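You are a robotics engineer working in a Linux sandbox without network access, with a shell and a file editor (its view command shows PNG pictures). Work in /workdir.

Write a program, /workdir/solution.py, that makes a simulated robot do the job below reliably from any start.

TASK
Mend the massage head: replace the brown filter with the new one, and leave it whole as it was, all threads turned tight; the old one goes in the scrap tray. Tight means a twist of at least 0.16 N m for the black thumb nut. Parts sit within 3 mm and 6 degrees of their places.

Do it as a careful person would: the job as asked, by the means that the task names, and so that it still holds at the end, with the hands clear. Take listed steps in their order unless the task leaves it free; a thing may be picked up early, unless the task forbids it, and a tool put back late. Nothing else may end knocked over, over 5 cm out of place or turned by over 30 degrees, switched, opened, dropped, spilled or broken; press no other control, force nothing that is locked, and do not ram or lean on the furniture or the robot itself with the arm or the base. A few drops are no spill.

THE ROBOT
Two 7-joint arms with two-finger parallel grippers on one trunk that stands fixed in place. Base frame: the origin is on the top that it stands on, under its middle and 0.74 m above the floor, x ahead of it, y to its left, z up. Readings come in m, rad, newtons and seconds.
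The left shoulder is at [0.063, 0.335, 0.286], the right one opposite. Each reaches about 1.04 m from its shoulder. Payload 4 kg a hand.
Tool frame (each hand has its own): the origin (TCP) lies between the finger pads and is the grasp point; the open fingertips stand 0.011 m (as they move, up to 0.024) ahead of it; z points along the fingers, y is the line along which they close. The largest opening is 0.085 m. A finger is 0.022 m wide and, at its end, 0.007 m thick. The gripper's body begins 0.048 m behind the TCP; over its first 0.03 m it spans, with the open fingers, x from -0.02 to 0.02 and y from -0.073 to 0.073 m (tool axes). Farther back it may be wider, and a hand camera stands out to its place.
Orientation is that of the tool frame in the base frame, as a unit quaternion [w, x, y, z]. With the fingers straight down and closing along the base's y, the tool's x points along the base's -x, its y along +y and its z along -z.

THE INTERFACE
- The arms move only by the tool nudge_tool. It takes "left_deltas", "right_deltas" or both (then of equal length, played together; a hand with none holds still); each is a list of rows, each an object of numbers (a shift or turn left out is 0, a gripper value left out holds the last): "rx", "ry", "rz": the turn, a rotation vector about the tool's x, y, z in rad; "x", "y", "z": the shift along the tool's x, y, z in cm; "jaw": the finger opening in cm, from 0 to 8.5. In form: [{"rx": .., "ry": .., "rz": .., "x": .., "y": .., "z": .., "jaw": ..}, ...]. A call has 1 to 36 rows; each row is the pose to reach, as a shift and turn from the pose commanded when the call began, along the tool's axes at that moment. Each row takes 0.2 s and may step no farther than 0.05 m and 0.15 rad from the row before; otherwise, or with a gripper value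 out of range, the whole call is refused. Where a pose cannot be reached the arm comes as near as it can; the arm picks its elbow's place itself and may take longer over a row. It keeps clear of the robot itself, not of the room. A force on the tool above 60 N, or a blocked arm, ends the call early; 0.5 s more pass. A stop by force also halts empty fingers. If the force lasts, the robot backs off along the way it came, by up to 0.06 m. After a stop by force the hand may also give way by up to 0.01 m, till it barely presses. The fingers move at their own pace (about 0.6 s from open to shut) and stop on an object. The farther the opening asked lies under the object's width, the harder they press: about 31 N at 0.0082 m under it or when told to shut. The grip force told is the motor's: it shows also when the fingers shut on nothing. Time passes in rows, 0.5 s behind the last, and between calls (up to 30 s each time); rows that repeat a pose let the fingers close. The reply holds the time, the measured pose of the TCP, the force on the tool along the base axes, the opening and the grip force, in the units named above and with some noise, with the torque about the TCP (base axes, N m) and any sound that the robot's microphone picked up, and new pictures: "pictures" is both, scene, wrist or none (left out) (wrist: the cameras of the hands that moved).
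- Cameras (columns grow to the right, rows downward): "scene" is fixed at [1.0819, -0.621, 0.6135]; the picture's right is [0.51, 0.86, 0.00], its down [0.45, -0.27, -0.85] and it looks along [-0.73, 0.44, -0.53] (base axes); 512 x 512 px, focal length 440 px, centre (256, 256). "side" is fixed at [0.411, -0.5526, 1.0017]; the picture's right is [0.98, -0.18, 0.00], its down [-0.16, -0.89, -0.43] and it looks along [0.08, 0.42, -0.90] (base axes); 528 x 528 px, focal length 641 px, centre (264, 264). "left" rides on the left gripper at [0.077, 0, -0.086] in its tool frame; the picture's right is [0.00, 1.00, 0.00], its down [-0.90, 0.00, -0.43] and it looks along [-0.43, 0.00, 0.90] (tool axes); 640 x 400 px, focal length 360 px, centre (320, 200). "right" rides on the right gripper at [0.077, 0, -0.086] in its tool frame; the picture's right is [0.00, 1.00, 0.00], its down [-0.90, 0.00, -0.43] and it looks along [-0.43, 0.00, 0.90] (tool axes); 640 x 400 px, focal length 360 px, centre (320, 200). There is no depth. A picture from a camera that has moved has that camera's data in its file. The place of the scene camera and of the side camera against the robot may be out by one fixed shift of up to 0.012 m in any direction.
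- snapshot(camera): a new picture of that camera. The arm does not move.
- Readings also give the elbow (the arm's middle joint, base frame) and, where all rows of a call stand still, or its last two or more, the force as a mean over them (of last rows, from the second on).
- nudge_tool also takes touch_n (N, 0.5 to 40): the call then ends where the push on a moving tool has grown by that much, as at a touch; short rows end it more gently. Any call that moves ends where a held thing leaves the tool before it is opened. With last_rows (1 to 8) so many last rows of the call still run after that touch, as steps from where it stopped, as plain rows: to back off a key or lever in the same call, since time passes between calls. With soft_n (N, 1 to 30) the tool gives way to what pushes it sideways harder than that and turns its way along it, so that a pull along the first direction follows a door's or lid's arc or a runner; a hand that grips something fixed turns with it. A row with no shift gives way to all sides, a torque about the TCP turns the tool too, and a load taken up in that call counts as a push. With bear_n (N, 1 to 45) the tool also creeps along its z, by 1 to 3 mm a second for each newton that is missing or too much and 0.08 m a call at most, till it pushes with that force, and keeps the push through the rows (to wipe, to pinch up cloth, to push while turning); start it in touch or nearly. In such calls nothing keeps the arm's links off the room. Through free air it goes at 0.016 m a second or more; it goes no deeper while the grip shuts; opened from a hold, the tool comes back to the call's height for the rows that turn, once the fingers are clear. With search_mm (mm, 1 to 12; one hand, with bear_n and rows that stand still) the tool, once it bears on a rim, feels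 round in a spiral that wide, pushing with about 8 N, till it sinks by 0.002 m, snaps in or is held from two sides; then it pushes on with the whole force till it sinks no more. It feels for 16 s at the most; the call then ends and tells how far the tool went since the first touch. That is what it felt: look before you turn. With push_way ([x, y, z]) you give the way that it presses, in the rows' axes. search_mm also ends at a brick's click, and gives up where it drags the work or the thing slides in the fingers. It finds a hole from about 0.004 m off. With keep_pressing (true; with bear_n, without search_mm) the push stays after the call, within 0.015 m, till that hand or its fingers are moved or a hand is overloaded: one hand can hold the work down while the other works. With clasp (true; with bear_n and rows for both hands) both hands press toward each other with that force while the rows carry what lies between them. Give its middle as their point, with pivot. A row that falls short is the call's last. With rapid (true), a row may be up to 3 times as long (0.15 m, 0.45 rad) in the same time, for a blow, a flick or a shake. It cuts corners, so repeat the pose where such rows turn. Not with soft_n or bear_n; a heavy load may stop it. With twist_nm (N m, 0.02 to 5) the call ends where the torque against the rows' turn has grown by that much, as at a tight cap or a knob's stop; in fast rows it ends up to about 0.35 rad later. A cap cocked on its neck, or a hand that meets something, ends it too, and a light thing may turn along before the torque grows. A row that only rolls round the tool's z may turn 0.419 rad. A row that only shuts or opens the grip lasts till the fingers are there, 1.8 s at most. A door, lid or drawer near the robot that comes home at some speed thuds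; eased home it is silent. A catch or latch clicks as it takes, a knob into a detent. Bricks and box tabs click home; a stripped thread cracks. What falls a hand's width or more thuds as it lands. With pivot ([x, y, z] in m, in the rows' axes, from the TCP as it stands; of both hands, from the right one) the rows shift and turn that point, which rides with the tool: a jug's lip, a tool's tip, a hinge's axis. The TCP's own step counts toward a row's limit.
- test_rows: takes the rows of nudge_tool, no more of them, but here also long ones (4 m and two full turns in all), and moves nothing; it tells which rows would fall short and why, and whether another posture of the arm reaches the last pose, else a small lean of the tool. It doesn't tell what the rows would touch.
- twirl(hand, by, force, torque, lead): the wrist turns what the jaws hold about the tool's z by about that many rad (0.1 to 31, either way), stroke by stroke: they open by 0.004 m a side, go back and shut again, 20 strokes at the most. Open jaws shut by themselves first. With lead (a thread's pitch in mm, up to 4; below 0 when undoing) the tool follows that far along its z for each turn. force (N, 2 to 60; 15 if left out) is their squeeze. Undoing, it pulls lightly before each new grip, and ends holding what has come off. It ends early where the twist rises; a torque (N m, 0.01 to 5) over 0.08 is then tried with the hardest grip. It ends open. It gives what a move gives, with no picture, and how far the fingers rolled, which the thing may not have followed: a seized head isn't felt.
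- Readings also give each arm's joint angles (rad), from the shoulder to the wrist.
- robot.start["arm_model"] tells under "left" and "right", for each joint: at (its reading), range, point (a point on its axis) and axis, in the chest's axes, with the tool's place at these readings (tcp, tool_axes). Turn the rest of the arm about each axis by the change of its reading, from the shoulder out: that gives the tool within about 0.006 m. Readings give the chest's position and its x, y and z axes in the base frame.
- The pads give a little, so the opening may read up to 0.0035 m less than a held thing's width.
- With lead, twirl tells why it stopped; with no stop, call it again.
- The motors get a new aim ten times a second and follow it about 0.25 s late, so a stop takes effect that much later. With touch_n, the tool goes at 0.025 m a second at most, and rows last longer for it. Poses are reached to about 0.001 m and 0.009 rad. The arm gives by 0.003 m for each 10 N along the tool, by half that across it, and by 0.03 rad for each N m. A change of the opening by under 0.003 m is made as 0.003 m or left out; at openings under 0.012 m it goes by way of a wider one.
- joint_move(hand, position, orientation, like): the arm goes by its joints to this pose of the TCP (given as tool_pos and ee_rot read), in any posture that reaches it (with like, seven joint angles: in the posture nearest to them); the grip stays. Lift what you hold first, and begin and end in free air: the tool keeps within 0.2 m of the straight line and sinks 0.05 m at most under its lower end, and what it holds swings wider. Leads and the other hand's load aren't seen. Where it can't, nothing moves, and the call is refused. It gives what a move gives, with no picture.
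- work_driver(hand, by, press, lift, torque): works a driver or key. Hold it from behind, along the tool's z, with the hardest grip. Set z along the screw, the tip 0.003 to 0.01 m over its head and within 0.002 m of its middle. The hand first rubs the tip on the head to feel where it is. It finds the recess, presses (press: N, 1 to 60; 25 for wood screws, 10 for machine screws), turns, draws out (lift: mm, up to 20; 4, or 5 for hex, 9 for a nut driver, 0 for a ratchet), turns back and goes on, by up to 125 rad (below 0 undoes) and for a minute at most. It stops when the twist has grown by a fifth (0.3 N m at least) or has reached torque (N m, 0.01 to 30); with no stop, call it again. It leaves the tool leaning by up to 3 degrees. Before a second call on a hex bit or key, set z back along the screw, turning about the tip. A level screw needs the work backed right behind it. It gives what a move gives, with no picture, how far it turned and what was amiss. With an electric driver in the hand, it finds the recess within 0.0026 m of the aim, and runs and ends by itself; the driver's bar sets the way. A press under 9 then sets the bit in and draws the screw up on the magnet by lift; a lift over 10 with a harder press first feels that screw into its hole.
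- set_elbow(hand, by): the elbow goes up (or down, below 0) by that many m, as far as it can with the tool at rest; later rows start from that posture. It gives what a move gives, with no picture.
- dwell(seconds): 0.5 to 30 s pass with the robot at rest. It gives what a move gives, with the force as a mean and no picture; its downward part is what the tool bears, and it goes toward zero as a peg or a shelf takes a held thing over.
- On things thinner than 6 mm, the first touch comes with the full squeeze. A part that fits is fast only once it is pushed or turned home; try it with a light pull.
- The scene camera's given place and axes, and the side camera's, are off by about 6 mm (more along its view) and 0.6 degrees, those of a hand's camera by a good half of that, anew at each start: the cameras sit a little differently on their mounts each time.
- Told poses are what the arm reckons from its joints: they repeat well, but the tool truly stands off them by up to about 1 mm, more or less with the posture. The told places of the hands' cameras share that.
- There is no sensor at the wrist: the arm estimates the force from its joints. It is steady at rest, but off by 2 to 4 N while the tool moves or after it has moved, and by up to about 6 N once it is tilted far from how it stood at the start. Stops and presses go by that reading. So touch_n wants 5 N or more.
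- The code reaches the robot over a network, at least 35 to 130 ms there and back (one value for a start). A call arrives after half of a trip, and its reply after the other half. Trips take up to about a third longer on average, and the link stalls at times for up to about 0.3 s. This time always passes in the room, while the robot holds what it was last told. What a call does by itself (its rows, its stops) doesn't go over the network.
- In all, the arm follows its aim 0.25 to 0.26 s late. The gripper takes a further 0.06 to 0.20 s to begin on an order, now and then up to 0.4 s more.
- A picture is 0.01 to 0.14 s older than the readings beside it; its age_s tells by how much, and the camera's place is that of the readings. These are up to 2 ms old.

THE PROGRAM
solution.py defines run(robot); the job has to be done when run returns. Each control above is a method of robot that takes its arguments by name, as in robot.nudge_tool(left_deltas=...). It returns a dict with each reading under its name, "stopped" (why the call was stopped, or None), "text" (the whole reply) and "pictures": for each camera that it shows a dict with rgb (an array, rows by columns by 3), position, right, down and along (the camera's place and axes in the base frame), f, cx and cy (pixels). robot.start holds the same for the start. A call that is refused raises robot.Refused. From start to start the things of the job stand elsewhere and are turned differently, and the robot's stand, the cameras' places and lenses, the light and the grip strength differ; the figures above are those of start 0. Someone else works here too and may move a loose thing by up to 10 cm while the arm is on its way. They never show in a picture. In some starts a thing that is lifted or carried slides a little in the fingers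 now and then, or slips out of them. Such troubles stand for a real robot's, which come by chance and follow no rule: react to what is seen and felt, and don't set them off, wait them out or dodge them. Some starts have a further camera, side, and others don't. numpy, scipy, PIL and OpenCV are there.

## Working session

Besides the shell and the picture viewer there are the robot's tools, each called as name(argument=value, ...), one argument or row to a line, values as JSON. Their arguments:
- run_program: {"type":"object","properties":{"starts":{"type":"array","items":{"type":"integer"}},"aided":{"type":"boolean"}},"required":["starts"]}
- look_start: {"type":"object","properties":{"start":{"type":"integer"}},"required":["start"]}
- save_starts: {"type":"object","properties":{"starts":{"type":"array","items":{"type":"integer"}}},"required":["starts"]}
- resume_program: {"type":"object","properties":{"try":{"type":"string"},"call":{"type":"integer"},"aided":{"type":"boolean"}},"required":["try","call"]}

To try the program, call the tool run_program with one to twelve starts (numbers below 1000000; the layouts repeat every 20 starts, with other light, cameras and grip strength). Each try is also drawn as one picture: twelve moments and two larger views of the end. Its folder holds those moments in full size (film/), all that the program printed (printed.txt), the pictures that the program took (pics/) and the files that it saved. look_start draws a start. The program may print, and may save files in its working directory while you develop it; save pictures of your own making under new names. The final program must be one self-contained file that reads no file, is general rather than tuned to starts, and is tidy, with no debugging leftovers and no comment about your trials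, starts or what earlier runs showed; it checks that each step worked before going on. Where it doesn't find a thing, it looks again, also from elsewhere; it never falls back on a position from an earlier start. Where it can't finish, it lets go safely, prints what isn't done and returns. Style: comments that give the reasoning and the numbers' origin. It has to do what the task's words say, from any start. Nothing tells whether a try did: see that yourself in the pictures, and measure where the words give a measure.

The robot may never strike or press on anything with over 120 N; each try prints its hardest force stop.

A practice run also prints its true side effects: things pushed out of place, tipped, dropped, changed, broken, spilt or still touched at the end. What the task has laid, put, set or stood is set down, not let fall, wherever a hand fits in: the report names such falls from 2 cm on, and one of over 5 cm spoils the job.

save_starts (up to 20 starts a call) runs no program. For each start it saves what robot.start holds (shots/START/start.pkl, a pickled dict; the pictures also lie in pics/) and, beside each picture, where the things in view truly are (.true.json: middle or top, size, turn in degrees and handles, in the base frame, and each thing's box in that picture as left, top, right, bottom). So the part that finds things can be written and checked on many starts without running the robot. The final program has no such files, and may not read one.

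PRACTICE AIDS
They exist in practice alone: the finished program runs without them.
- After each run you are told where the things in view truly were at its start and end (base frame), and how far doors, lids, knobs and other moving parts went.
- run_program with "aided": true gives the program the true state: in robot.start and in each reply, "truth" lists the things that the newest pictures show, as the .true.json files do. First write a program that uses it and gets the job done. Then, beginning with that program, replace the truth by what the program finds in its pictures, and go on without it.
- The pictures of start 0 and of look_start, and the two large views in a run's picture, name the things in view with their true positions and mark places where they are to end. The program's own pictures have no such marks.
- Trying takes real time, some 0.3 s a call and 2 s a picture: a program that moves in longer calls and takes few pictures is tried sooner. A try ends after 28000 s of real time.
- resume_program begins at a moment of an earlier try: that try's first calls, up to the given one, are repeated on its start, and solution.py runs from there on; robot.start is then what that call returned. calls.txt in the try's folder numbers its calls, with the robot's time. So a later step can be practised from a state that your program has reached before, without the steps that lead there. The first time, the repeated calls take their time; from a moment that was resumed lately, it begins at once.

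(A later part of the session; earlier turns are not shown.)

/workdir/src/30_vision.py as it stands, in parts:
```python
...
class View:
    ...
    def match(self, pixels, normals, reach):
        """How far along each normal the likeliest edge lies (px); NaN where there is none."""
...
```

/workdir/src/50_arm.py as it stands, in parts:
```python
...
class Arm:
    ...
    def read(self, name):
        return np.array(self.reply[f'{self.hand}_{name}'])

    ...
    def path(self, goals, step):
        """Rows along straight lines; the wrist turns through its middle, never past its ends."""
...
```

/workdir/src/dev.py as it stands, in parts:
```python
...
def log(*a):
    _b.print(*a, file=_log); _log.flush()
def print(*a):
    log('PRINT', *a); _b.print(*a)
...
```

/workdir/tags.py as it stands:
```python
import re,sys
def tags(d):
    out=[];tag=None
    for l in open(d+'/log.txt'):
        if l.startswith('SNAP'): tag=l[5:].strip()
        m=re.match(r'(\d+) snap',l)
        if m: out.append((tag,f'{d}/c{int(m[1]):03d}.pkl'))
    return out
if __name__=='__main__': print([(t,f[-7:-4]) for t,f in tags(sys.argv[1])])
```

```bash
cd /workdir && cat src/30_vision.py; cat rep.py ll ed.py
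```

```text
# ---------------------------------------------------------------------------------------------
# Pictures, and fitting the shapes to their edges.

TIP = 23.5 * MM             # the fingertips ahead of the TCP at openings up to 4 cm
FAINT = 0.02                # gradient of the faintest edge that counts, ten times the grain's
RAY = np.r_[0.7, 1.5, np.arange(2.5, 110, 2.5)] * MM    # steps thinner than the thinnest wall

PLAIN, GROUND, BLUE, BROWN, GREEN, BLACK = range(6)


class View:
    """A picture with its camera's pose; `mount` corrects the pose that the robot tells."""

    def __init__(self, picture, mount=np.eye(4)):
        self.rgb = np.asarray(picture['rgb'], np.float32)
        self.f = picture['f']
        self.centre = np.array([picture['cx'], picture['cy']]) - 0.5
        self.told = pose(*picture['position'])
        axes = np.transpose([picture[name] for name in ('right', 'down', 'along')])
        self.told[:3, :3] = Rotation.from_matrix(axes).as_matrix()
        self.camera = self.told @ mount
        self.clear = np.pad(np.ones(np.subtract(self.rgb.shape[:2], 8), np.float32), 4)
        # The square root gives edges on the black nuts as much weight as those on bright metal.
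        self.tone = cv2.GaussianBlur(np.sqrt(self.rgb / 255), (0, 0), 0.7)
        gy, gx = np.gradient(self.tone, axis=(0, 1))
        xx, yy, xy = (gx * gx).sum(2), (gy * gy).sum(2), (gx * gy).sum(2)
        # Cosine and sine of twice the gradient's direction, fading out where there is no edge.
        self.grain = np.dstack([xx - yy, 2 * xy]) / (xx + yy + FAINT ** 2)[..., None]
        # Log(red / blue) is -0.3 on the board, 0.15 on grey and green and 0.65 on the wood, and
        # the rollers' surplus of green is 0.2; the limits lie midway, beyond any colour cast.
        red, green, blue = np.moveaxis(2 * np.log(self.tone + 0.01), 2, 0)
        cold, warm = red - blue < -0.08, red - blue > 0.45
        plain = ~cold & ~warm
        self.colours = np.float32(np.dstack(
            [plain, ~plain, cold, warm, plain & (green - (red + blue) / 2 > 0.11),
             plain * np.clip(2 * (np.median(green) - green), 0, 1)]))

    def mask_fingers(self, tool, opening):
        """Blanks out each finger: its pad, and the links that spread to the gripper's body."""
        tool = tool @ pose(z=-0.0125 * (opening / 0.085) ** 3)     # open fingers draw back
        inner = opening / 2 / MM
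        pad = [(11.5, inner + y, z) for y in (-0.5, 9) for z in (24, -15)]
        link = [(7.5, inner + 13, 13), (7.5, inner + 4, 13), (14, inner + 3, -25),
                (14, inner + 19, -15), (14, inner + 19, -25)]
        lever = [(20, inner + 3, -16), (20, inner + 18, -16), (20, 6, -60), (20, 22, -60)]
        outer = [(15, inner + 19, -19), (15, inner + 32, -19), (15, 73, -50), (15, 22, -60)]
        for side in (1, -1):
            for corners in (pad, link, lever, outer):
                points = np.array([(s * x, side * y, z) for x, y, z in corners for s in (1, -1)])
                outline = self.project(carried(tool, points * MM)).astype(np.int32)
                cv2.fillConvexPoly(self.clear, cv2.convexHull(outline), 0)

    def project(self, points, camera=None):
        local = carried(inv(self.camera if camera is None else camera), points)
        return self.centre + self.f * local[..., :2] / np.maximum(local[..., 2:], 0.01)

    def edges(self, bodies, others):
        """The points on the bodies' edges that this view can see, and their normals in it."""
        eye = self.camera[:3, 3]
        found = [(T, *shape.edges(carried(inv(T), eye))) for shape, T in bodies]
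        points = np.concatenate([carried(T, p) for T, p, _ in found])
        tangents = np.concatenate([t @ T[:3, :3].T for T, _, t in found])
        toward = (eye - points) / norm(eye - points, axis=1, keepdims=True)
        # An edge that points at the eye shrinks to a dot and has no direction.
        seen = (sample(self.clear, self.project(points)) > 0.99) & (
            np.abs((toward * tangents).sum(1)) < 0.94)
        for shape, T in [*bodies, *others]:
            rays = points[seen, None] + toward[seen, None] * RAY[:, None]
            seen[seen] = ~shape.hides(carried(inv(T), rays))
        points, tangents = points[seen], tangents[seen]
        du, dv = (self.project(points + 0.1 * MM * tangents) - self.project(points)).T
        return points, np.c_[-dv, du] / np.hypot(du, dv)[:, None]

    def alignment(self, pixels, normals):
        """From 1 where the picture has a clear edge with that normal to -1 where one crosses."""
        nx, ny = normals.T
        return (sample(self.grain, pixels) * np.c_[nx * nx - ny * ny, 2 * nx * ny]).sum(-1)

    @cached_property
    def gaps(self):
        """For eight directions, how far each pixel is from an edge that runs that way."""
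        edge = cv2.Canny(np.uint8(255 * self.tone), 30, 50, L2gradient=True) * self.clear > 0
        way = np.arctan2(self.grain[..., 1], self.grain[..., 0]) / 2 + PI / 2
        return np.array([cv2.distanceTransform(
            np.uint8(~edge | (np.abs(wrap(way - k * PI / 8, PI)) > PI / 9)), cv2.DIST_L2, 3)
            for k in range(8)])

    def match(self, pixels, normals, reach):
        """How far along each normal the likeliest edge lies (px); NaN where there is none."""
        steps = np.arange(-reach - 1, reach + 1.1, 0.5)
        line = pixels[:, None] + normals[:, None] * steps[:, None]
        aside = normals[:, None, ::-1] * [1, -1]
        profile = np.mean([sample(self.tone, line + k * aside) for k in (-1.5, 0, 1.5)], 0)
        slope = norm(profile[:, 2:] - profile[:, :-2], axis=2)
        before, here, after = slope[:, :-2], slope[:, 1:-1], slope[:, 2:]
        peak = (here > before) & (here >= after) & (here > FAINT)
        where = steps[2:-2] + 0.25 * (after - before) / np.maximum(2 * here - before - after, 1e-6)
        best = np.argmax(peak * np.sqrt(here) * np.exp(-(steps[2:-2] / reach) ** 2), 1)
        return np.where(peak.any(1), where[np.arange(len(best)), best], np.nan)


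def sample(image, pixels):
    grid = pixels.astype(np.float32).reshape(len(pixels), -1, 2)
    values = cv2.remap(image, grid, None, cv2.INTER_LINEAR)
    return values.reshape(pixels.shape[:-1] + image.shape[2:])


def plan(views, middle, reach, cell):
    """The colours that any view shows on a level square round `middle`; rows run along its x."""
    ticks = cell * np.arange(-round(reach / cell), round(reach / cell) + 1)
    points = carried(middle, np.stack(np.meshgrid(ticks, ticks, [0], indexing='ij'), -1)[:, :, 0])
    return points, np.max([sample(view.colours * view.clear[..., None], view.project(points))
                           for view in views], 0)


def lookalikes(views, pattern, middle, reach):
    """Up to four level poses round `middle` that match a colour pattern, best first.

    The pattern lists rectangles (colour, length, width in mm), each inside the one before. The
    worst filled of them gives the score, which is halved if the first colour goes on outside.
    """
    first, length, width = pattern[0]
    cell = max(2.5, length / 50)
    points, colours = plan(views, middle, reach, cell * MM)
    layers = [(first, length + 8 * cell, width + 8 * cell), *pattern]
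    half = int(np.hypot(length, width) / 2 / cell) + 6
    x, y = np.mgrid[-half:half + 1, -half:half + 1] * cell
    yaws, scores, found = np.arange(0, PI, PI / 36), [], []
    for cos, sin in zip(np.cos(yaws), np.sin(yaws)):
        areas = [(np.abs(cos * x + sin * y) < a / 2) & (np.abs(cos * y - sin * x) < b / 2)
                 for _, a, b in layers]
        rings = [area & ~hole for area, hole in zip(areas, areas[1:] + [np.False_])]
        outside, *filled = [cv2.filter2D(colours[..., layer[0]], -1, ring / ring.sum())
                            for layer, ring in zip(layers, rings)]
        scores.append(np.min(filled, 0) * (1 - outside / 2))
    scores = np.array(scores)
    while scores.max() > 0.25 and len(found) < 4:
        k, i, j = np.unravel_index(scores.argmax(), scores.shape)
        found.append(pose(*points[i, j], yaws[k] + yaw_of(middle)))
        scores[:, norm(points - points[i, j], axis=2) < 0.7 * width * MM] = 0
    return found


def moved(motion, bodies):
    return [(shape, motion @ T) for shape, T in bodies]


def motion_of(p):
    return pose(*p[:3]) @ turn(*p[3:])


def sweep(view, bodies, others, about, spans):
    """Tries a grid of motions and returns the one that lays the most edges along the picture's.

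    `spans` bounds three shifts and three turns along the axes of the pose `about`. The grid is
    so fine that an edge moves about 2 px from one try to the next.
    """
    step = 2 * norm(view.camera[:3, 3] - about[:3, 3]) / view.f
    lever = max(norm(T[:3, 3] - about[:3, 3]) + 0.7 * norm(shape.high) for shape, T in bodies)
    ticks = [size * np.arange(-round(span / size), round(span / size) + 1)
             for span, size in zip(spans, [step] * 3 + [1.5 * step / lever] * 3)]
    shifts, turns = (np.stack(np.meshgrid(*t), -1).reshape(-1, 3) for t in (ticks[:3], ticks[3:]))
    shifts = shifts @ about[:3, :3].T
    best, best_score = np.eye(4), 0
    for angles in turns:
        motion = about @ turn(*angles) @ inv(about)
        points, normals = view.edges(moved(motion, bodies), others)
        if len(points) < 10:
            continue
        thin = slice(None, None, len(points) // 300 + 1)
        points, normals = points[thin], normals[thin]
        scores = view.alignment(view.project(points + shifts[:, None]), normals).mean(1)
        if scores.max() > best_score:
            best, best_score = pose(*shifts[scores.argmax()]) @ motion, scores.max()
    return best


def refine(views, bodies, others, about, spans, mount_spans=np.zeros(6)):
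    """Draws the bodies' edges onto the nearest ones in the views by least squares.

    Returns the bodies' motion, the share of their edges that then lie on one in
    the pictures, and a correction of the camera's mount if `mount_spans` sets that free.
    """
    scale = np.r_[spans, mount_spans]
    free = np.flatnonzero(scale)

    def unpack(x):
        p = np.zeros(12)
        p[free] = x * scale[free]
        return about @ motion_of(p[:6]) @ inv(about), motion_of(p[6:])

    def pixels(x):
        motion, mount = unpack(x)
        return [view.project(carried(motion, points), view.camera @ mount)
                for view, points, _ in seen]

    def across(x):
        return np.concatenate([(at * normals).sum(1) for at, (*_, normals) in zip(pixels(x), seen)])

    def misses(x, reach):
        return np.concatenate([view.match(at, normals, reach)
                               for at, (view, _, normals) in zip(pixels(x), seen)])

    seen = [(view, *view.edges(bodies, others)) for view in views]
    seen = [entry for entry in seen if len(entry[1]) >= 10]
    if not seen:
        return np.eye(4), 0., np.eye(4)
    x = np.zeros(len(free))
    for reach in (5, 3, 2, 2):
        goal = across(x) + misses(x, reach)
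        found = np.isfinite(goal)
        J = np.transpose([(across(x + 1e-3 * e) - across(x))[found] for e in np.eye(len(x))]) / 1e-3
        for _ in range(4):
            error = (goal - across(x))[found]
            # Neighbouring points err together, so all of them count as 50 that are good to
            # 0.3 px, against the spans as standard deviations. Far misses count ever less.
            weighted = J.T * 50 / len(goal) / 0.3 ** 2 / (1 + (4 * error / reach) ** 2)
            x += np.linalg.solve(weighted @ J + np.eye(len(x)), weighted @ error - x)
    # Edges are rounded and parts have play, by up to 1 mm: more than a pixel from close by.
    slack = max(1, MM * views[0].f / norm(views[0].camera[:3, 3] - about[:3, 3]))
    aligned = np.concatenate([view.alignment(at, normals)
                              for at, (view, _, normals) in zip(pixels(x), seen)])
    motion, mount = unpack(x)
    return motion, np.mean((np.abs(misses(x, 3)) < slack) & (aligned > 0.3)), mount


def hunt(views, shape, paints, middle, reach, taken):
    """Likely poses of a shape that may lie any way up and on anything, but not at `taken` places.

    Random poses round `middle` climb toward a better likeness in ever smaller steps, while the
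    worse ones drop out. `paints` are the colours of the shape's first solids.
    """
    rng = np.random.default_rng(len(views))
    # Its outline as seen from 300 sides, so that no ray needs to be followed later on.
    sides = Rotation.random(300, rng).apply([0, 0, 1])
    outlines = []
    for side in sides:
        points, tangents = shape.edges(shape.middle + 0.2 * side)
        seen = np.flatnonzero(~shape.hides(points[:, None] + side * RAY[:, None]))
        seen = seen[np.linspace(0, len(seen) - 1, 48).astype(int)]
        outlines.append(np.r_[points[seen], points[seen] + MM * tangents[seen]])
    dabs = [(point, paint) for solid, paint in zip(shape.solids, paints)
            for point in shape.bulk[solid.holds(shape.bulk)][:12]]
    points, colours = map(np.array, zip(*dabs))
    outlines = np.float32([np.r_[outline, points] for outline in outlines] - shape.middle)

    def likeness(places, turns, blur):
        total = -sum(norm(places - place, axis=1) < 0.02 for place in taken)
        for view in views:
            axes = view.camera[:3, :3].T @ turns
            local = carried(inv(view.camera), places)[:, None]
            points = outlines[np.argmin((local @ axes)[:, 0] @ sides.T, 1)]
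            points = points @ np.float32(axes.swapaxes(1, 2)) + np.float32(local)
            u, v = (view.centre[k] + view.f * points[..., k] / points[..., 2] for k in (0, 1))
            way = np.arctan2(v[:, 48:96] - v[:, :48], u[:, 48:96] - u[:, :48])
            v, u = (np.clip(w + 0.5, 0, size - 1).astype(int)
                    for w, size in zip((v, u), view.clear.shape))
            gap = view.gaps[np.rint(way / PI * 8).astype(int) % 8, v[:, :48], u[:, :48]]
            near = 1 / (1 + (gap * local[..., 2] / view.f / blur) ** 2)
            # Where the view is blocked, nothing speaks for or against.
            clear = view.clear[v, u] > 0
            total = total + np.where(clear[:, :48], near, 0.3).mean(1) + 0.5 * np.where(
                clear[:, 96:], view.colours[v[:, 96:], u[:, 96:], colours], 0.5).mean(1)
        return total

    count = 30000
    places = np.c_[rng.normal(middle[:2, 3], reach / 2, (count, 2)), rng.uniform(0, 0.1, count)]
    tilts = rng.normal(size=(count, 3)) * [1, 1, 0] * rng.choice([0.1, 0.4, 2], (count, 1))
    turns = (Rotation.from_rotvec(tilts)
             * Rotation.from_rotvec(rng.uniform(0, 2 * PI, (count, 1)) * [0, 0, 1])).as_matrix()
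    lever = norm(shape.high - shape.middle)
    for count, step in ((2000, 8 * MM), (700, 5 * MM), (300, 3 * MM), (150, 2 * MM), (80, MM)):
        scores = likeness(places, turns, step)
        best = np.argsort(-scores)[:count]
        places, turns, scores = places[best], turns[best], scores[best]
        for _ in range(30):
            shifts, angles = rng.normal(0, step / 2, (2, count, 3))
            tried = places + shifts, Rotation.from_rotvec(2 * angles / lever).as_matrix() @ turns
            new = likeness(*tried, step)
            up = new > scores
            places[up], turns[up], scores[up] = tried[0][up], tried[1][up], new[up]
    for k in np.argsort(-scores)[:6]:
        T = pose(*places[k])
        T[:3, :3] = turns[k]
        yield T @ pose(*-shape.middle)


"""dev: short report of a run from its log"""
import sys,re,os
for d in sys.argv[1:]:
    ls=open(d+'/log.txt').read().split('\n'); out=[];n=0;tw=[];step=''
    for l in ls:
        m=re.match(r'(\d+) ',l)
        if m: n=int(m[1])
        if l.startswith(('>> screw_on','>> unscrew')): tw.append('|')
        if l.startswith('<< twist'): tw.append('%.2f'%float(l.split()[-1]))
        if l.startswith(('>> take',)): step=l[8:]
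        if l.startswith('PRINT') and 'Done:' not in l: out.append(f'{n}:{l[6:90]}')
        if 'slid True' in l: out.append(f'{n}:slid {step}')
        if '<< lower False' in l: out.append(f'{n}:lowerFalse {step}')
        if re.match(r'\d+ [\d.]+ nudge 3 \d+ \d+ p',l): out.append(f'{n}:search {step}')
        if m and 'J [' in l:
            ex=l.split(']')[-1].strip() if l.rstrip().endswith(']') else l[l.index('J ['):].split(']',1)[1].strip()
            if ex and 'by as much as was asked' not in ex and 'torque grew' not in ex: out.append(f'{n}:{ex[:110]}')
        if l.startswith(('REFUSED','Traceback')): out.append(f'{n}:{l[:150]}')
    print(os.path.basename(d),' '.join(tw)); [print('   ',o) for o in out]
#!/bin/sh
# log lines of calls a..b with forces
grep -v "^      T \|snap" $1/log.txt | awk -v a=$2 -v b=$3 '/^[0-9]+ /{n=$1} n>=a&&n<=b' | sed -E 's/ J \[[^]]*,([^],]*)\]/ j7\1/; s/ +/ /g; s/\[ /[/g; s/ \]/]/g; s/\. / /g; s/ cpu.*//; s/nudge //; s/,//g; s/the force on the tool changed by as much.*/touch/' | cut -c1-${4:-170}
def sub(f,old,new,n=1):
    f='/workdir/src/'+f; s=open(f).read(); assert s.count(old)>=1,('missing',old[:60]); assert n==0 or s.count(old)==n,('count',s.count(old),old[:60]); open(f,'w').write(s.replace(old,new))
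def span(f,a,b,new):
    f='/workdir/src/'+f; s=open(f).read(); i=s.index(a); j=s.index(b,i+1) if b else len(s); open(f,'w').write(s[:i]+new+s[j:])
```

```bash
cd /workdir && ls runs | tail -20; ./py rep.py runs/023* | grep -v "injected\|Setback" | head -60
```

```text
021_start61
021_start68
022_start62
022_start63
022_start64
022_start65
022_start66
022_start67
022_start69
022_start70
022_start71
022_start72
023_start73
023_start74
023_start75
023_start76
023_start78
023_start79
023_start80
023_start81
023_start73 | 0.06 | -0.04
    151:heard: thud
    188:heard: thud
    269:search new filter
    287:search new filter
    287:the left tool went since the first touch: [-0.0035, 0.0026, -0.007] stopped in row 3 (left hand): it sank and 
023_start74 | 0.05 | -0.10
    114:heard: thud
    247:heard: thud
023_start75 | -0.08 | -0.01
    114:heard: thud
023_start76 | -0.05 | 0.01
023_start78 | -0.04 | -0.04
023_start79 | 0.00 | -0.03
023_start80 | -0.06 | -0.09
023_start81 | 0.07 | -0.02
    192:heard: thud
    278:search new filter
    278:the right tool went since the first touch: [-0.0033, -0.0042, -0.0075] stopped in row 3 (right hand): it sank 
    331:heard: thud
```

```bash
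cd /workdir && ./ll runs/023_start73 258 292 150; echo; ./ll runs/023_start81 268 282 150
```

```text
258 594.2 1 p [0.318 0.1076 0.0948] F [-1.2 -2.7 0.0] Mz 0.12 w 0.012 36.8 j7 -0.26
259 595.4 3 p [0.3176 0.1079 0.1007] F [-0.4 -2.5 -1.4] Mz 0.04 w 0.012 37.0 j7 -0.26
260 596.5 3 p [0.3178 0.1075 0.1149] F [-0.1 -0.8 -1.0] Mz 0.01 w 0.012 36.9 j7 -0.26
261 597.5 2 p [0.3175 0.1078 0.1358] F [-1.9 -2.1 0.3] Mz -0.07 w 0.012 36.3 j7 -0.26
>> carry
262 599.5 7 p [0.3943 0.1319 0.1352] F [-1.1 -2.0 -0.5] Mz 0.07 w 0.012 36.4 j7 0.33
 FIT new filter [394.4 131.8 100.3 37 0.1] 0.88 moved [0 0.1 -0 -0.3 0.]
 FIT new filter [394.2 132 100.4 37 1.4] 0.88 moved [-0 0.4 0.2 -0.2 1.5]
<< slid False
 FIT massage head [394.6 130.2 8 37.2 0.] 0.92 moved [-0.1 -0.4 0 0 0.]
>> lower
264 601.9 3 p [0.3945 0.131 0.1353] F [-1.2 -1.9 -0.5] Mz 0.08 w 0.012 37.1 j7 0.32
265 606.1 18 6 p [0.3942 0.1312 0.0665] F [-1.1 -2.5 0.0] Mz 0.36 w 0.012 36.6 j7 0.3
266 607.0 2 6 p [0.3946 0.1303 0.0611] F [-0.9 -2.3 -0.1] Mz 0.25 w 0.012 36.7 j7 0.29
267 608.2 5 6 p [0.3951 0.1297 0.0574] F [-2.7 -2.6 0.4] Mz 0.1 w 0.012 37.8 j7 0.29 stopped in row 3 (left hand): touch
268 609.3 4 6 p [0.3948 0.1302 0.057] F [-1.9 -1.9 -0.6] Mz 0.03 w 0.012 37.0 j7 0.29 stopped in row 3 (left hand): touch
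269 626.7 3 9 4 p [0.3938 0.1303 0.0504] F [-0.2 -10.0 9.2] Mz 0.1 w 0.012 36.8 j7 0.27 the left tool went since the first touch: [-0.0012 0.0008 -0.0
<< lower True
270 628.1 1 p [0.3943 0.1308 0.0504] F [-0.2 -1.5 0.1] Mz 0.02 w 0.024 0.1 j7 0.28
271 629.7 5 p [0.3918 0.1369 0.1344] F [-1.6 -2.8 -0.1] Mz -0.05 w 0.024 0.0 j7 0.32
PRINT Setback: the arm fell short.
>> seat new filter
>> take new filter
272 630.9 3 p [0.3941 0.1308 0.1349] F [-1.5 -2.5 -0.6] Mz 0.06 w 0.024 0.0 j7 0.31
 FIT new filter [394.5 130.8 15.5 37.9 0.6] 0.99 moved [0.1 0.3 0 0.1 0.]
274 632.2 3 p [0.3936 0.132 0.1348] F [-2.6 -2.4 -0.2] Mz 0.09 w 0.024 0.0 j7 0.31
275 637.2 22 6 p [0.3943 0.1318 0.0499] F [-1.1 -1.9 0.9] Mz 0.22 w 0.024 0.0 j7 0.27
276 638.4 1 p [0.3944 0.1317 0.0502] F [-0.9 -2.0 1.4] Mz 0.28 w 0.012 36.2 j7 0.27
277 639.3 2 p [0.3944 0.1317 0.0559] F [-2.0 -3.4 0.1] Mz 0.04 w 0.012 37.3 j7 0.28
278 640.5 3 p [0.3943 0.1308 0.0699] F [-2.6 -2.0 0.4] Mz 0.1 w 0.012 36.5 j7 0.28
279 641.9 4 p [0.3941 0.1311 0.1355] F [-1.6 -1.7 0.7] Mz 0.07 w 0.012 36.9 j7 0.3
>> carry
280 643.0 3 p [0.3942 0.1308 0.1346] F [-1.1 -1.8 0.1] Mz 0.15 w 0.012 37.2 j7 0.3
 FIT new filter [394.6 130.7 99.9 36.8 0.2] 0.9 moved [0.2 0.2 0 -0.3 0.]
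 FIT new filter [394.5 130.9 100.2 36.8 2.] 0.88 moved [0.2 0.4 0.4 -0.2 2.1]
<< slid False
 FIT massage head [395.2 129.8 8 37.7 0.] 0.91 moved [0.2 -0.8 0 0.5 0.]
>> lower
282 645.5 3 p [0.3945 0.13 0.1343] F [-1.1 -2.5 0.1] Mz 0.12 w 0.012 36.3 j7 0.29
283 649.6 18 6 p [0.3948 0.1307 0.066] F [-0.1 -3.4 -0.8] Mz 0.17 w 0.012 37.2 j7 0.27
284 650.7 2 6 p [0.3948 0.1297 0.0601] F [0.1 -3.2 -1.3] Mz 0.07 w 0.012 36.6 j7 0.26
285 651.9 5 6 p [0.3956 0.1289 0.0573] F [-1.1 -3.1 0.0] Mz 0.01 w 0.012 36.4 j7 0.25 stopped in row 3 (left hand): touch
286 652.9 4 6 p [0.3958 0.1288 0.0573] F [-1.0 -2.3 0.5] Mz -0.09 w 0.012 36.9 j7 0.25 stopped in row 2 (left hand): touch
287 657.7 3 9 4 p [0.3924 0.1313 0.0502] F [-2.5 -2.7 0.9] Mz 0.2 w 0.012 36.8 j7 0.24 the left tool went since the first touch: [-0.0035 0.0026 -0.00
<< lower True
288 658.8 1 p [0.3924 0.1313 0.0501] F [-2.1 -2.5 -0.5] Mz 0.21 w 0.024 0.0 j7 0.24
289 660.4 5 p [0.3917 0.1319 0.135] F [-0.4 -3.2 -0.3] Mz 0.01 w 0.024 0.0 j7 0.28
 FIT massage head [394.5 130.7 8 38.1 0.] 0.89 moved [0 1.2 0 0.4 0.]
 FIT new filter [392.8 131.2 16 38.4 0.] 0.93 moved [-1 2.6 0 0.7 0.]
>> seat roller
>> take roller
291 663.2 6 p [0.2643 0.1129 0.1352] F [-0.3 -1.7 -1.4] Mz 0.02 w 0.04 0.1 j7 0.03
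 FIT roller [264.5 112.6 22 36.5 0.] 0.8 moved [-0.1 -0.1 0 0 0.]

268 633.1 2 p [0.347 -0.2847 0.0483] F [-0.1 -1.0 -1.3] Mz -0.08 w 0.012 35.1 j7 1.38
269 634.3 3 p [0.3471 -0.2849 0.0627] F [-0.7 -1.1 -0.5] Mz -0.1 w 0.012 34.8 j7 1.38
270 635.7 4 p [0.3468 -0.2848 0.1353] F [-0.8 -1.5 -0.4] Mz -0.21 w 0.012 34.7 j7 1.4
>> carry
271 638.0 9 p [0.4749 -0.2331 0.1353] F [0.3 -1.3 -0.2] Mz -0.17 w 0.012 34.5 j7 1.42
 FIT new filter [474.8 -233.9 101.3 8.2 0.3] 0.72 moved [-0.2 -0.7 0 0.7 0.]
 FIT new filter [472 -210.3 97.8 7.5 12.5] 0.59 moved [0.1 23.1 -3.4 -0.1 12.3]
<< slid False
 FIT massage head [474.1 -233.7 8 7.6 0.] 0.91 moved [-0.2 -0.4 0 0 0.]
>> lower
273 640.3 3 p [0.4747 -0.2334 0.1353] F [-0.2 -1.1 -0.8] Mz -0.12 w 0.012 34.9 j7 1.42
274 644.5 18 6 p [0.4746 -0.2335 0.0656] F [-0.4 -0.1 0.3] Mz -0.1 w 0.012 34.6 j7 1.4
275 645.4 2 6 p [0.4735 -0.2331 0.0601] F [-0.4 -1.5 -0.2] Mz -0.01 w 0.012 34.4 j7 1.39
276 646.6 5 6 p [0.4748 -0.2323 0.0572] F [-0.2 -0.3 0.9] Mz 0.06 w 0.012 35.5 j7 1.39 stopped in row 3 (right hand): touch
277 647.8 4 6 p [0.4747 -0.2321 0.0572] F [-1.4 -1.3 1.0] Mz -0.07 w 0.012 35.0 j7 1.39 stopped in row 3 (right hand): touch
278 664.1 3 9 4 p [0.4715 -0.2371 0.0494] F [-0.9 -1.5 0.9] Mz -0.09 w 0.012 34.8 j7 1.39 the right tool went since the first touch: [-0.0033 -0.0042 
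<< lower True
279 665.1 1 p [0.4716 -0.2371 0.0493] F [-0.6 -1.5 -0.3] Mz -0.1 w 0.024 0.0 j7 1.39
280 666.7 5 p [0.4709 -0.2367 0.1357] F [-0.8 -0.8 0.1] Mz -0.11 w 0.024 0.0 j7 1.41
 FIT massage head [472.4 -236.9 8 8.1 0.] 0.83 moved [-2.1 -2.9 0 0.5 0.]
 FIT new filter [471.9 -236.8 16 8.2 0.] 0.96 moved [-2.6 -2.8 0 0.6 0.]
>> seat roller
>> take roller
282 669.3 6 p [0.3532 -0.1779 0.1352] F [-0.1 -0.5 0.2] Mz -0.11 w 0.04 0.1 j7 1.03
 FIT roller [353.8 -177.6 22 0.3 0.] 0.8 moved [-0.1 0 0 0.1 0.]
```

```bash
cd /workdir && cat vt.py | head -60; cat tmp/x.py; grep "^      T" runs/023_start73/log.txt | head -12
```

```text
"""dev: load the source modules, helpers for overlays"""
import glob,pickle,sys,time
from PIL import Image
for _f in sorted(glob.glob('/workdir/src/[1-9]0_*.py')): exec(compile(open(_f).read(),_f,'exec'))
from tags import tags
np.set_printoptions(precision=4,suppress=True,linewidth=200)
def L(f): return pickle.load(open(f,'rb'))
def toolof(d,h):
    T=pose(*d[h+'_tool_pos']); T[:3,:3]=Rotation.from_quat(np.roll(d[h+'_ee_rot'],-1)).as_matrix(); return T
def V(f,mount=np.eye(4)):
    d=L(f); h=[k for k in d['pictures'] if k in('left','right')][0]
    v=View(d['pictures'][h],mount); v.tool=toolof(d,h); v.mask_fingers(v.tool,d[h+'_grip_width']); v.d=d; return v
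def TR(d,name,near=None):
    c=[t for t in d['truth'] if name in t['name'] and 'centre' in t]
    if not c: return None
    t=min(c,key=lambda t:0 if near is None else norm(near[:3,3]-t['centre']))
    T=pose(t['centre'][0],t['centre'][1],t['centre'][2] if 'roller' in name else t['foot_top_z'][0],np.radians(t['yaw']))
    return T@pose(y=-0.013) if 'massage' in name else T
def overlay(v,bodies,others=(),k=2,crop=None,mask=True):
    im=(255*(v.rgb/255)**0.75)
    if mask: im[...,2]+=50*(v.clear<0.5)
    im=cv2.resize(im.clip(0,255).astype(np.uint8),None,fx=k,fy=k,interpolation=cv2.INTER_CUBIC)
    if bodies:
        p,n=v.edges(bodies,others)
        if len(p):
            uv=v.project(p); m=v.match(uv,n,2)
            for u,mm in zip(uv,m): cv2.circle(im,tuple(int(round(16*((c+.5)*k-.5))) for c in u),18,(0,255,0) if abs(mm)<1 else (255,0,0),-1,cv2.LINE_AA,4)
    if crop is not None:
        c=v.project(crop[0][:3,3]); r=crop[1]; x0=int(np.clip(c[0]-r,0,640-2*r)); y0=int(np.clip(c[1]-r,0,400-2*r)); im=im[y0*k:(y0+2*r)*k,x0*k:(x0+2*r)*k]
    return im
def grid(ims,cols,out='tmp/a.png'):
    w=max(i.shape[1] for i in ims);h=max(i.shape[0] for i in ims)
    W=Image.new('RGB',(w*cols,h*((len(ims)+cols-1)//cols)))
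    for k,i in enumerate(ims): W.paste(Image.fromarray(i),(k%cols*w,k//cols*h))
    W.save(out)
def whole(H,n=7):
    return [(HOUSING,H),(FILTER,H@pose(z=.008)),(ROLLER,H@pose(.024,0,.0465)),(ROLLER,H@pose(-.024,0,.0465)),(FRAME,H@pose(z=.052)),(NUT,H@pose(.07,0,.057)),(NUT,H@pose(-.07,0,.057))][:n]
def P(T): return np.r_[T[:3,3]*1000,np.degrees(rotvec_of(T))].round(2)
import json
def shot(s):
    st=L(f'shots/{s}/start.pkl'); th={}
    for f in glob.glob(f'shots/{s}/**/*.true.json',recursive=True):
        d=json.load(open(f)); d=d if isinstance(d,list) else d.get('things',d)
        for t in d:
            if 'centre' in t: th[t['name'],tuple(t['centre'])]=t
    st['truth']=list(th.values()); return st
def W(f):
    """view with the run's final mount"""
    last=sorted(glob.glob(f.rsplit('/',1)[0]+'/c*.pkl'))[-1]
    return V(f,L(last)['world']['mount'])
class Fake:
    Refused=KeyError
    def __init__(s,d): s.start=L(d+'/c000.pkl')
def jobat(f,sure=None):
    """a Job with the world as it was at picture f"""
    d=f.rsplit('/',1)[0]; J=Job(Fake(d)); r=L(f); w=r['world']; h=[k for k in r['pictures']][0]
    J.arm=Arm(J.robot,h); J.arm.reply=r; J.arm.aim=J.arm.tool; J.mount=w['mount']; J.grip=w['grip']
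    J.held=J.parts[w['held']] if w['held'] else None
    for p,(n,T,se,su) in zip(J.parts,w['parts']): p.pose,p.seated,p.sure=(np.eye(4) if T is None else T),se,su
    J.overview=[V(g,J.mount) for g in sorted(glob.glob(d+'/c*.pkl'))[1:4]]
from vt import *
ims=[]
for a in sys.argv[1:]:
    r,n=a.split(':'); f=sorted(g for g in glob.glob(f'runs/{r}/c*.pkl') if int(g.rsplit('/c',1)[1][:-4])>=int(n))[0]; print(f)
    J=jobat(f); v=V(f,J.mount); b=[p.body for p in J.parts[1:] if p.sure and not p.seated and p is not J.housing]
    ims.append(overlay(v,b,[p.body for p in J.parts if p.seated or p is J.housing],k=1,mask=False))
grid(ims,2)
      T massage head (0.386, 0.141, 0.043) 38.0 0
      T new filter (0.281, -0.006, 0.019) -70.0 0
      T green roller (0.375, 0.116, 0.055) 38.0 0
      T green roller (0.413, 0.146, 0.055) 38.0 0
      T grey sealing frame (0.394, 0.131, 0.069) 38.0 0
      T black thumb nut (0.339, 0.087, 0.075) 38.0 0
      T black thumb nut (0.449, 0.174, 0.075) 38.0 0
      T brown filter (0.394, 0.131, 0.027) 38.0 0
      T scrap tray (0.525, 0.291, 0.019) 37.0 0
      T service board (0.4, 0.141, 0.004) 37.0 0
      T green roller (0.376, 0.116, 0.054) 38.0 10
      T green roller (0.413, 0.146, 0.054) 38.0 10
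```

```bash
cd /workdir && cat > lw.py <<'E'
"""dev: how the tool tracked while lowering"""
import sys,re,os,numpy as np
for d in sys.argv[1:]:
    ls=[l for l in open(d+'/log.txt').read().split('\n') if not l.startswith('      T') and 'snap' not in l]
    cur=''
    for i,l in enumerate(ls):
        if l.startswith(('>> seat','>> park','>> scrap')): cur=l[3:]
        if l.startswith('>> lower') and 'massage head' in ls[i-1]:
            H=np.array(re.search(r'\[(.*?)\]',ls[i-1])[1].split(),float)
            k=i-1
            while not re.match(r'\d+ ',ls[k]): k-=1
            p0=np.array(eval(re.search(r'p (\[.*?\])',ls[k])[1]))*1000
            name=ls[k+1].split('[')[0][7:]
            F=np.array(re.search(r'\[(.*?)\]',ls[k+1])[1].split(),float)
            off=F[:2]-p0[:2]; a=np.radians(H[3]); R=np.array([[np.cos(a),np.sin(a)],[-np.sin(a),np.cos(a)]])
            out=[];k=i+1
            while not ls[k].startswith(('<< lower','PRINT')):
                m=re.search(r'p (\[.*?\])',ls[k])
                if m:
                    p=np.array(eval(m[1]))*1000; out.append('%4.1f %4.1f'%tuple(R@(p[:2]+off-H[:2])))
                k+=1
            fits=[x for x in ls[k:k+7] if 'FIT' in x]
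            e=''
            if len(fits)>1 and 'massage' in fits[0]:
                H2=np.array(re.search(r'\[(.*?)\]',fits[0])[1].split(),float);F2=np.array(re.search(r'\[(.*?)\]',[f for f in fits if 'massage' not in f][0])[1].split(),float)
                e='end %4.1f %4.1f yaw %4.1f  head moved %4.1f %4.1f'%(*R@(F2[:2]-H2[:2]),(F2[3]-H2[3]+90)%180-90,*R@(H2[:2]-H[:2]))
            if os.environ.get('N','filter') in name: print(os.path.basename(d),name,' | '.join(out[:5]),e)
E
./py lw.py runs/022* runs/023*
```

```text
022_start62 new filter  -0.2  0.0 | -0.2 -0.6 | -0.2 -0.6 | -0.0 -0.1 end  0.1  0.1 yaw  0.3  head moved -0.2  0.2
022_start63 new filter  -0.1 -1.3 | -0.6 -1.4 | -0.1 -0.0 | -0.9 -0.2 end -0.5 -0.3 yaw -0.4  head moved -0.2 -0.2
022_start64 new filter   0.0 -0.6 | -0.1 -0.2 |  0.1  0.3 | -0.6 -0.3 end -0.8 -0.0 yaw  0.0  head moved  0.2  0.0
022_start65 new filter   0.1  0.2 |  0.2  0.5 |  0.4 -0.6 | -0.3 -0.6 end -0.3 -0.8 yaw -0.5  head moved  0.2  0.3
022_start66 new filter   0.1 -0.1 | -0.1 -0.4 | -0.3 -0.5 | -0.5  0.2 end  0.6 -0.2 yaw -0.3  head moved  0.1  0.1
022_start67 new filter  -0.2 -0.2 | -0.2  0.5 | -0.1 -0.1 | -0.4 -0.4 end -0.2 -0.2 yaw  0.2  head moved -0.2  0.2
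022_start69 new filter   0.2  0.3 | -0.1  0.1 | -0.0  0.1 |  0.2 -0.7 end  0.0 -0.6 yaw -0.2  head moved -0.1  0.2
022_start70 new filter  -0.3 -0.8 | -0.3 -0.2 | -0.0 -0.3 |  0.2 -0.4 end -0.3 -0.9 yaw -0.1  head moved  0.0  0.2
022_start71 new filter  -0.3  0.9 | -0.5  0.8 |  0.5 -0.2 | -0.5  0.9 end -0.3  0.4 yaw  0.3  head moved -0.3 -0.1
022_start72 new filter  -0.5 -0.9 | -0.1 -0.2 | -0.0 -0.3 | -0.5  0.5 end -0.4  0.5 yaw -0.1  head moved -0.2 -0.0
023_start73 new filter   0.4  0.6 |  0.3  0.9 |  0.1 -0.1 |  0.1 -0.8 |  0.2 -0.3 
023_start73 new filter  -0.2  0.3 |  0.5  0.6 | -0.1 -0.2 |  0.0 -1.3 |  0.1 -1.5 end -1.0  1.4 yaw  0.3  head moved -0.0  1.1
023_start74 new filter   0.0 -0.1 |  0.7  0.8 | -0.9 -0.7 | -1.6 -0.7 | -1.1 -0.9 end -0.3 -0.2 yaw  0.1  head moved  0.2  0.1
023_start75 new filter  -0.4 -0.6 | -0.4 -0.6 
023_start75 new filter  -0.3 -0.1 |  0.5 -0.4 | -0.5  0.4 | -0.1 -0.3 end -0.3 -0.3 yaw  0.1  head moved  0.1 -0.0
023_start76 new filter  -0.0  1.2 | -0.0  1.2 
023_start76 new filter   0.5  0.6 |  0.2 -0.1 |  0.2  0.4 |  0.1  0.3 end  0.3  0.1 yaw  0.1  head moved  0.3 -0.0
023_start78 new filter   1.4  1.2 |  0.8  1.2 |  0.2 -0.3 |  0.2 -0.4 end -0.1 -0.0 yaw -0.2  head moved  0.1 -0.3
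023_start79 new filter   0.3  0.0 |  0.3 -0.1 |  0.7  0.8 |  0.2 -0.3 end -0.2 -0.2 yaw  0.1  head moved  0.3 -0.3
023_start80 new filter   0.4 -0.0 |  1.0 -0.2 | -0.8  0.4 |  0.3 -0.2 end  0.0  0.2 yaw -0.2  head moved -0.1 -0.1
023_start81 new filter   0.4 -0.6 |  0.3 -0.6 | -0.7 -0.1 |  0.7  0.5 |  0.6  0.7 end -0.5  0.2 yaw  0.1  head moved -2.1 -2.9
```

```bash
cd /workdir && N=nut ./py lw.py runs/022* runs/021* | cut -c1-140; N=frame ./py lw.py runs/022* runs/023* | cut -c1-140 | awk 'NR%2==0'
```

```text
022_start62 thumb nut  -70.2 -0.2 | -70.2 -0.5 | -69.9  0.1 | -69.7 -0.6 end -69.8 -0.2 yaw 29.8  head moved -0.0 -0.2
022_start62 thumb nut  70.5  0.9 | 69.8  0.5 | 70.3 -0.5 | 70.2  0.2 end 70.2  0.1 yaw 29.8  head moved -0.1  0.0
022_start63 thumb nut  -70.6  0.6 | -70.1  0.6 | -70.3  0.2 | -70.1 -0.6 end -70.4 -0.6 yaw -0.2  head moved  0.2 -0.1
022_start63 thumb nut  70.1  0.3 | 70.0  1.0 | 70.0 -0.2 | 70.0 -0.4 end 69.5 -0.3 yaw 60.1  head moved  0.7 -0.3
022_start64 thumb nut  -69.9  0.3 | -69.5 -0.1 | -69.6  0.1 | -70.0  0.1 | -70.0 -0.0 end -69.9 -0.1 yaw  0.0  head moved -0.3 -0.2
022_start64 thumb nut  69.9  0.9 | 69.4  0.4 | 70.9  0.1 | 70.5 -0.3 end 70.0 -0.0 yaw  0.1  head moved  0.0 -0.2
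022_start65 thumb nut  -69.7 -0.5 | -69.4 -0.7 | -69.8  0.6 | -70.5 -0.3 end -70.0 -0.0 yaw  0.3  head moved -0.3  0.3
022_start65 thumb nut  69.9  0.8 | 69.6  0.5 | 70.2 -0.1 | 69.8 -0.0 | 70.2 -0.2 end 69.6  0.1 yaw 60.3  head moved  0.5 -0.3
022_start66 thumb nut  -70.9 -0.3 | -70.9  0.3 | -69.5 -0.1 | -70.2 -0.5 end -70.1 -0.4 yaw -30.0  head moved  0.1 -0.1
022_start66 thumb nut  69.6  0.6 | 70.2  0.0 | 69.5  0.8 | 70.2  0.1 | 70.2  0.1 end 69.5  0.5 yaw 29.6  head moved -0.1  0.5
022_start67 thumb nut  -69.3 -0.2 | -69.1 -0.2 | -69.9 -0.1 | -69.9 -0.3 end -70.1 -0.3 yaw  0.1  head moved  0.2  0.2
022_start67 thumb nut  70.0 -0.1 | 70.3  0.4 | 70.5 -0.6 | 69.5 -0.1 end 69.3 -0.2 yaw 29.9  head moved  0.4 -0.2
022_start69 thumb nut  -70.0  0.1 | -70.4  0.4 | -69.3 -0.5 | -69.9 -0.3 end -70.1 -0.5 yaw -60.0  head moved  0.1  0.2
022_start69 thumb nut  70.4 -0.1 | 70.0 -0.2 | 70.0 -0.2 | 70.1  0.5 end 69.6 -0.2 yaw -0.2  head moved  0.7  0.1
022_start70 thumb nut  -70.6 -0.2 | -70.8 -0.7 | -70.2  0.8 | -69.8 -0.4 end -70.0 -0.2 yaw -0.1  head moved  0.2 -0.3
022_start70 thumb nut  69.9  0.9 | 69.9  1.1 | 70.4 -0.7 | 70.0  0.0 end 69.9  0.1 yaw -60.2  head moved  0.4  0.4
022_start71 thumb nut  -70.4  0.6 | -70.6 -0.6 | -70.6  0.1 | -70.1  0.5 end -70.1  0.5 yaw 30.0  head moved  0.2 -0.1
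022_start71 thumb nut  70.3  0.9 | 70.3  0.7 | 69.5  0.5 | 69.4  0.1 | 69.4  0.1 end 69.9 -0.2 yaw 59.8  head moved -0.4 -0.2
022_start72 thumb nut  -70.1  0.1 | -70.4 -0.1 | -69.9  0.5 | -69.9 -0.1 end -70.3 -0.1 yaw 30.0  head moved -0.1 -0.0
022_start72 thumb nut  69.8 -0.5 | 69.9 -0.4 | 70.1  0.0 | 69.9 -0.1 end 69.7 -0.3 yaw 59.9  head moved  0.4  0.5
022_start63 frame   0.1  0.3 | -0.2  0.7 | -0.8 -0.2 | -0.4 -0.4 end -0.2 -0.4 yaw  0.0  head moved -0.1 -0.0
022_start65 frame   0.3 -0.4 |  0.2 -0.7 | -0.0  0.6 |  0.3  0.6 end  0.1  0.4 yaw -0.1  head moved -0.1  0.1
022_start67 frame   1.0  0.4 |  0.4  0.0 | -0.5  0.3 | -0.6  0.1 end -0.2  0.5 yaw  0.1  head moved -0.0  0.1
022_start70 frame  -0.2  0.7 | -0.9  0.3 |  1.0 -0.0 |  0.9 -0.1 end  0.5 -0.3 yaw -0.3  head moved  0.2  0.2
022_start72 frame  -0.5  0.6 | -0.1  0.6 | -0.2 -0.1 |  0.6 -0.3 end  0.4  0.2 yaw  0.0  head moved -0.2  0.4
023_start74 frame   1.1 -0.7 |  1.0 -0.4 | -0.7 -0.2 |  0.3  0.2 end  0.0  0.4 yaw  0.2  head moved  0.1  0.0
023_start76 frame   0.3 -0.0 |  0.3  0.1 | -0.4 -0.2 |  0.3 -0.4 end  0.2 -0.1 yaw  0.0  head moved  0.3 -0.3
023_start79 frame  -0.6 -0.2 |  0.4 -0.2 | -0.1 -0.0 | -0.2 -0.1 end -0.2  0.5 yaw  0.1  head moved  0.5 -0.2
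023_start81 frame  -1.1  0.3 | -1.0  0.2 |  0.1 -0.2 |  0.3  0.2 end  0.7 -0.3 yaw  0.1  head moved  0.0  0.1
```

```bash
cd /workdir && ./py rep.py runs/022* | grep -B3 -A1 search | cut -c1-200
```

```text
    220:slid roller
022_start66 | 0.03 | 0.01 | 0.01 0.16 0.28 0.21 0.35 0.44 | 0.06 0.04 0.40 0.33
    113:slid roller
    322:search thumb nut
    322:the right tool went since the first touch: [-0.0012, 0.0007, -0.0066] stopped in row 3 (right hand): it sank a
--
022_start71 | 0.03 | 0.04 | 0.03 0.41 0.43 | 0.01 0.26 0.34
    183:slid new filter
    185:slid new filter
    329:search thumb nut
    329:the right tool went since the first touch: [-0.0006, -0.0013, -0.007] stopped in row 3 (right hand): it sank a
```

```bash
cd /workdir && ./ll runs/022_start66 314 326 140; echo; ./ll runs/022_start71 322 333 140; ./ll runs/022_start64 270 300 140 | grep -A8 ">> lower" | head -24
```

```text
314 706.8 4 p [0.4426 -0.1257 0.1357] F [2.0 -2.1 -2.1] Mz 0.05 w 0.0269 36.9 j7 0.95
>> carry
315 708.9 7 p [0.4575 -0.2059 0.1345] F [1.3 -0.9 0.4] Mz -0.01 w 0.0269 37.1 j7 0.9
 FIT thumb nut [457 -206.2 105.1 41 0.3] 0.92 moved [-0.5 0 0 -0 0.]
 FIT thumb nut [456.8 -206.8 104.5 41 0.7] 0.98 moved [-1.1 -0.3 -0.6 0 1.]
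<< slid False
 FIT massage head [388.9 -218.7 8 11 0.] 0.8 moved [0.3 0.5 0 0 0.]
>> lower
317 711.3 3 p [0.4576 -0.2045 0.1344] F [0.3 -0.7 -0.6] Mz -0.08 w 0.0269 36.8 j7 0.9
318 712.8 5 6 p [0.4583 -0.205 0.1157] F [1.6 -1.7 1.5] Mz -0.15 w 0.0269 37.1 j7 0.89
319 713.8 2 6 p [0.4575 -0.2043 0.1108] F [1.0 -0.8 1.5] Mz 0.06 w 0.0269 36.7 j7 0.89
320 715.0 5 6 p [0.4583 -0.2049 0.1069] F [-0.6 -2.4 1.0] Mz -0.01 w 0.0269 36.5 j7 0.89 stopped in row 3 (right hand): touch
321 716.1 4 6 p [0.4583 -0.2049 0.1068] F [0.1 -2.0 1.3] Mz -0.07 w 0.0269 36.8 j7 0.89 stopped in row 3 (right hand): touch
322 719.1 3 9 4 p [0.4569 -0.204 0.0997] F [2.4 -2.1 2.6] Mz -0.08 w 0.0269 36.6 j7 0.87 the right tool went since the first touch: [-0.0012
<< lower True
323 720.3 1 p [0.4569 -0.204 0.0997] F [2.2 -1.3 1.6] Mz -0.05 w 0.0384 0.0 j7 0.87
324 721.5 3 p [0.4574 -0.204 0.1348] F [1.4 -2.5 0.0] Mz -0.05 w 0.0384 0.0 j7 0.88
 FIT massage head [388.7 -218.2 8 11.4 0.] 0.81 moved [-0.1 0.5 0 0.3 0.]
 FIT thumb nut [456.8 -204.5 71 41 0.] 0.86 moved [-0.1 1.1 0 0 0.]
326 725.8 15 p [0.4566 -0.2043 0.135] F [-0.4 -1.5 -0.4] Mz -0.08 w 0.0384 0.0 j7 2.27
 FIT massage head [388 -218.2 8 11.5 0.] 0.82 moved [-0.7 0.1 0 0.1 0.]
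 FIT thumb nut [456.3 -204.4 71 41.1 0.] 0.9 moved [0.2 -0.1 0 -0 0.]

322 744.6 7 p [0.453 -0.2463 0.1351] F [0.9 0.7 -0.6] Mz 0.05 w 0.0256 35.0 j7 1.56
 FIT thumb nut [451.6 -248.5 105.3 62.7 0.3] 0.81 moved [-2 0.2 0 0 0.]
 FIT thumb nut [452 -247.5 106.7 62.7 0.8] 0.94 moved [-0.8 0.3 1.4 -0 0.6]
<< slid False
 FIT massage head [382.4 -250.5 8 2.1 0.] 0.73 moved [-1 -0.2 0 -0.1 0.]
 FIT massage head [382.4 -250.5 8 2.1 0.] 0.73 moved [0 -0 0 0 0.]
 FIT massage head [382.4 -250.5 8 2.1 0.] 0.73 moved [0 -0 0 0 0.]
>> lower
324 747.8 3 p [0.454 -0.2448 0.135] F [0.0 0.9 -0.8] Mz -0.01 w 0.0256 35.2 j7 1.55
325 749.3 5 6 p [0.454 -0.245 0.117] F [1.1 2.2 0.3] Mz 0.05 w 0.0256 34.5 j7 1.57
326 750.3 2 6 p [0.4532 -0.2453 0.1109] F [0.4 0.4 -0.9] Mz 0.07 w 0.0256 34.9 j7 1.58
327 751.6 5 6 p [0.4532 -0.2457 0.1068] F [0.8 0.2 0.2] Mz 0.06 w 0.0256 35.4 j7 1.59 stopped in row 4 (right hand): touch
328 752.7 4 6 p [0.4532 -0.2457 0.1069] F [0.1 1.9 0.1] Mz 0.05 w 0.0256 35.2 j7 1.59 stopped in row 2 (right hand): touch
329 756.6 3 9 4 p [0.4528 -0.2468 0.0996] F [1.8 1.6 -0.1] Mz 0.11 w 0.0256 34.4 j7 1.61 the right tool went since the first touch: [-0.0006
<< lower True
330 757.6 1 p [0.4527 -0.2468 0.0995] F [1.0 1.6 -1.1] Mz 0.1 w 0.0384 0.0 j7 1.61
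331 758.8 3 p [0.4529 -0.2471 0.1354] F [1.9 1.4 0.0] Mz -0.05 w 0.0384 0.1 j7 1.55
 FIT massage head [382 -250.7 8 2.3 0.] 0.73 moved [-0.3 -0.2 0 0.2 0.]
 FIT massage head [382 -250.7 8 2.3 0.] 0.73 moved [0 0 0 -0 0.]
 FIT massage head [382 -250.7 8 2.3 0.] 0.73 moved [0 0 0 -0 0.]
 FIT thumb nut [451.9 -248.3 71 62.1 0.] 0.88 moved [-0.5 0.2 0 -0 0.]
333 763.7 15 p [0.452 -0.2482 0.1359] F [-0.2 0.9 -0.9] Mz 0.01 w 0.0384 0.1 j7 3.02
 FIT massage head [382.7 -251.1 8 2.4 0.] 0.83 moved [0.6 -0.4 0 0.1 0.]
 FIT thumb nut [452.8 -248.3 71 62.2 0.] 0.94 moved [0.3 -0.1 0 0 0.]
```

```bash
cd /workdir && N=" " ./py lw.py runs/02[0-3]* > tmp/lw.txt; N=roller ./py lw.py runs/02[0-3]* >> tmp/lw.txt; N=frame ./py lw.py runs/02[0-3]* >> tmp/lw.txt; cat > tmp/r.py <<'E'
import numpy as np,re
R=[]
for l in sorted(set(open('tmp/lw.txt'))):
    c=l.split('end')[0].split('|')
    if len(c)<4: continue
    e=np.array([[float(v) for v in x.split()[-2:]] for x in c[:4]])
    if 'nut' in l: e[:,0]-=70*np.sign(e[0,0])
    if 'roller' in l: e[:,0]-=24*np.sign(e[0,0])
    if abs(e).max()<3: R.append(e)
R=np.array(R).transpose(0,2,1).reshape(-1,4); print(len(R),'rms',R.std(0))
e1,e2,e3,e4=R.T
print('e2 on e1',np.linalg.lstsq(e1[:,None],e2,rcond=None)[0])
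c=np.linalg.lstsq(e2[:,None],e3,rcond=None)[0]; print('e3 on e2',c,(e3-c*e2).std())
A=np.c_[e2,e3]; c=np.linalg.lstsq(A,e4,rcond=None)[0]; print('e4',c,(e4-A@c).std())
E
./py tmp/r.py; grep roller tmp/lw.txt | sort -u | awk -F'|' 'NF>4' | cut -c1-150
```

```text
186 rms [0.52294116 0.49744404 0.4175298  0.39709606]
e2 on e1 [0.62465914]
e3 on e2 [-0.31089744] 0.38885038184202897
e4 [-0.20841403  0.08152738] 0.3817547269784254
```

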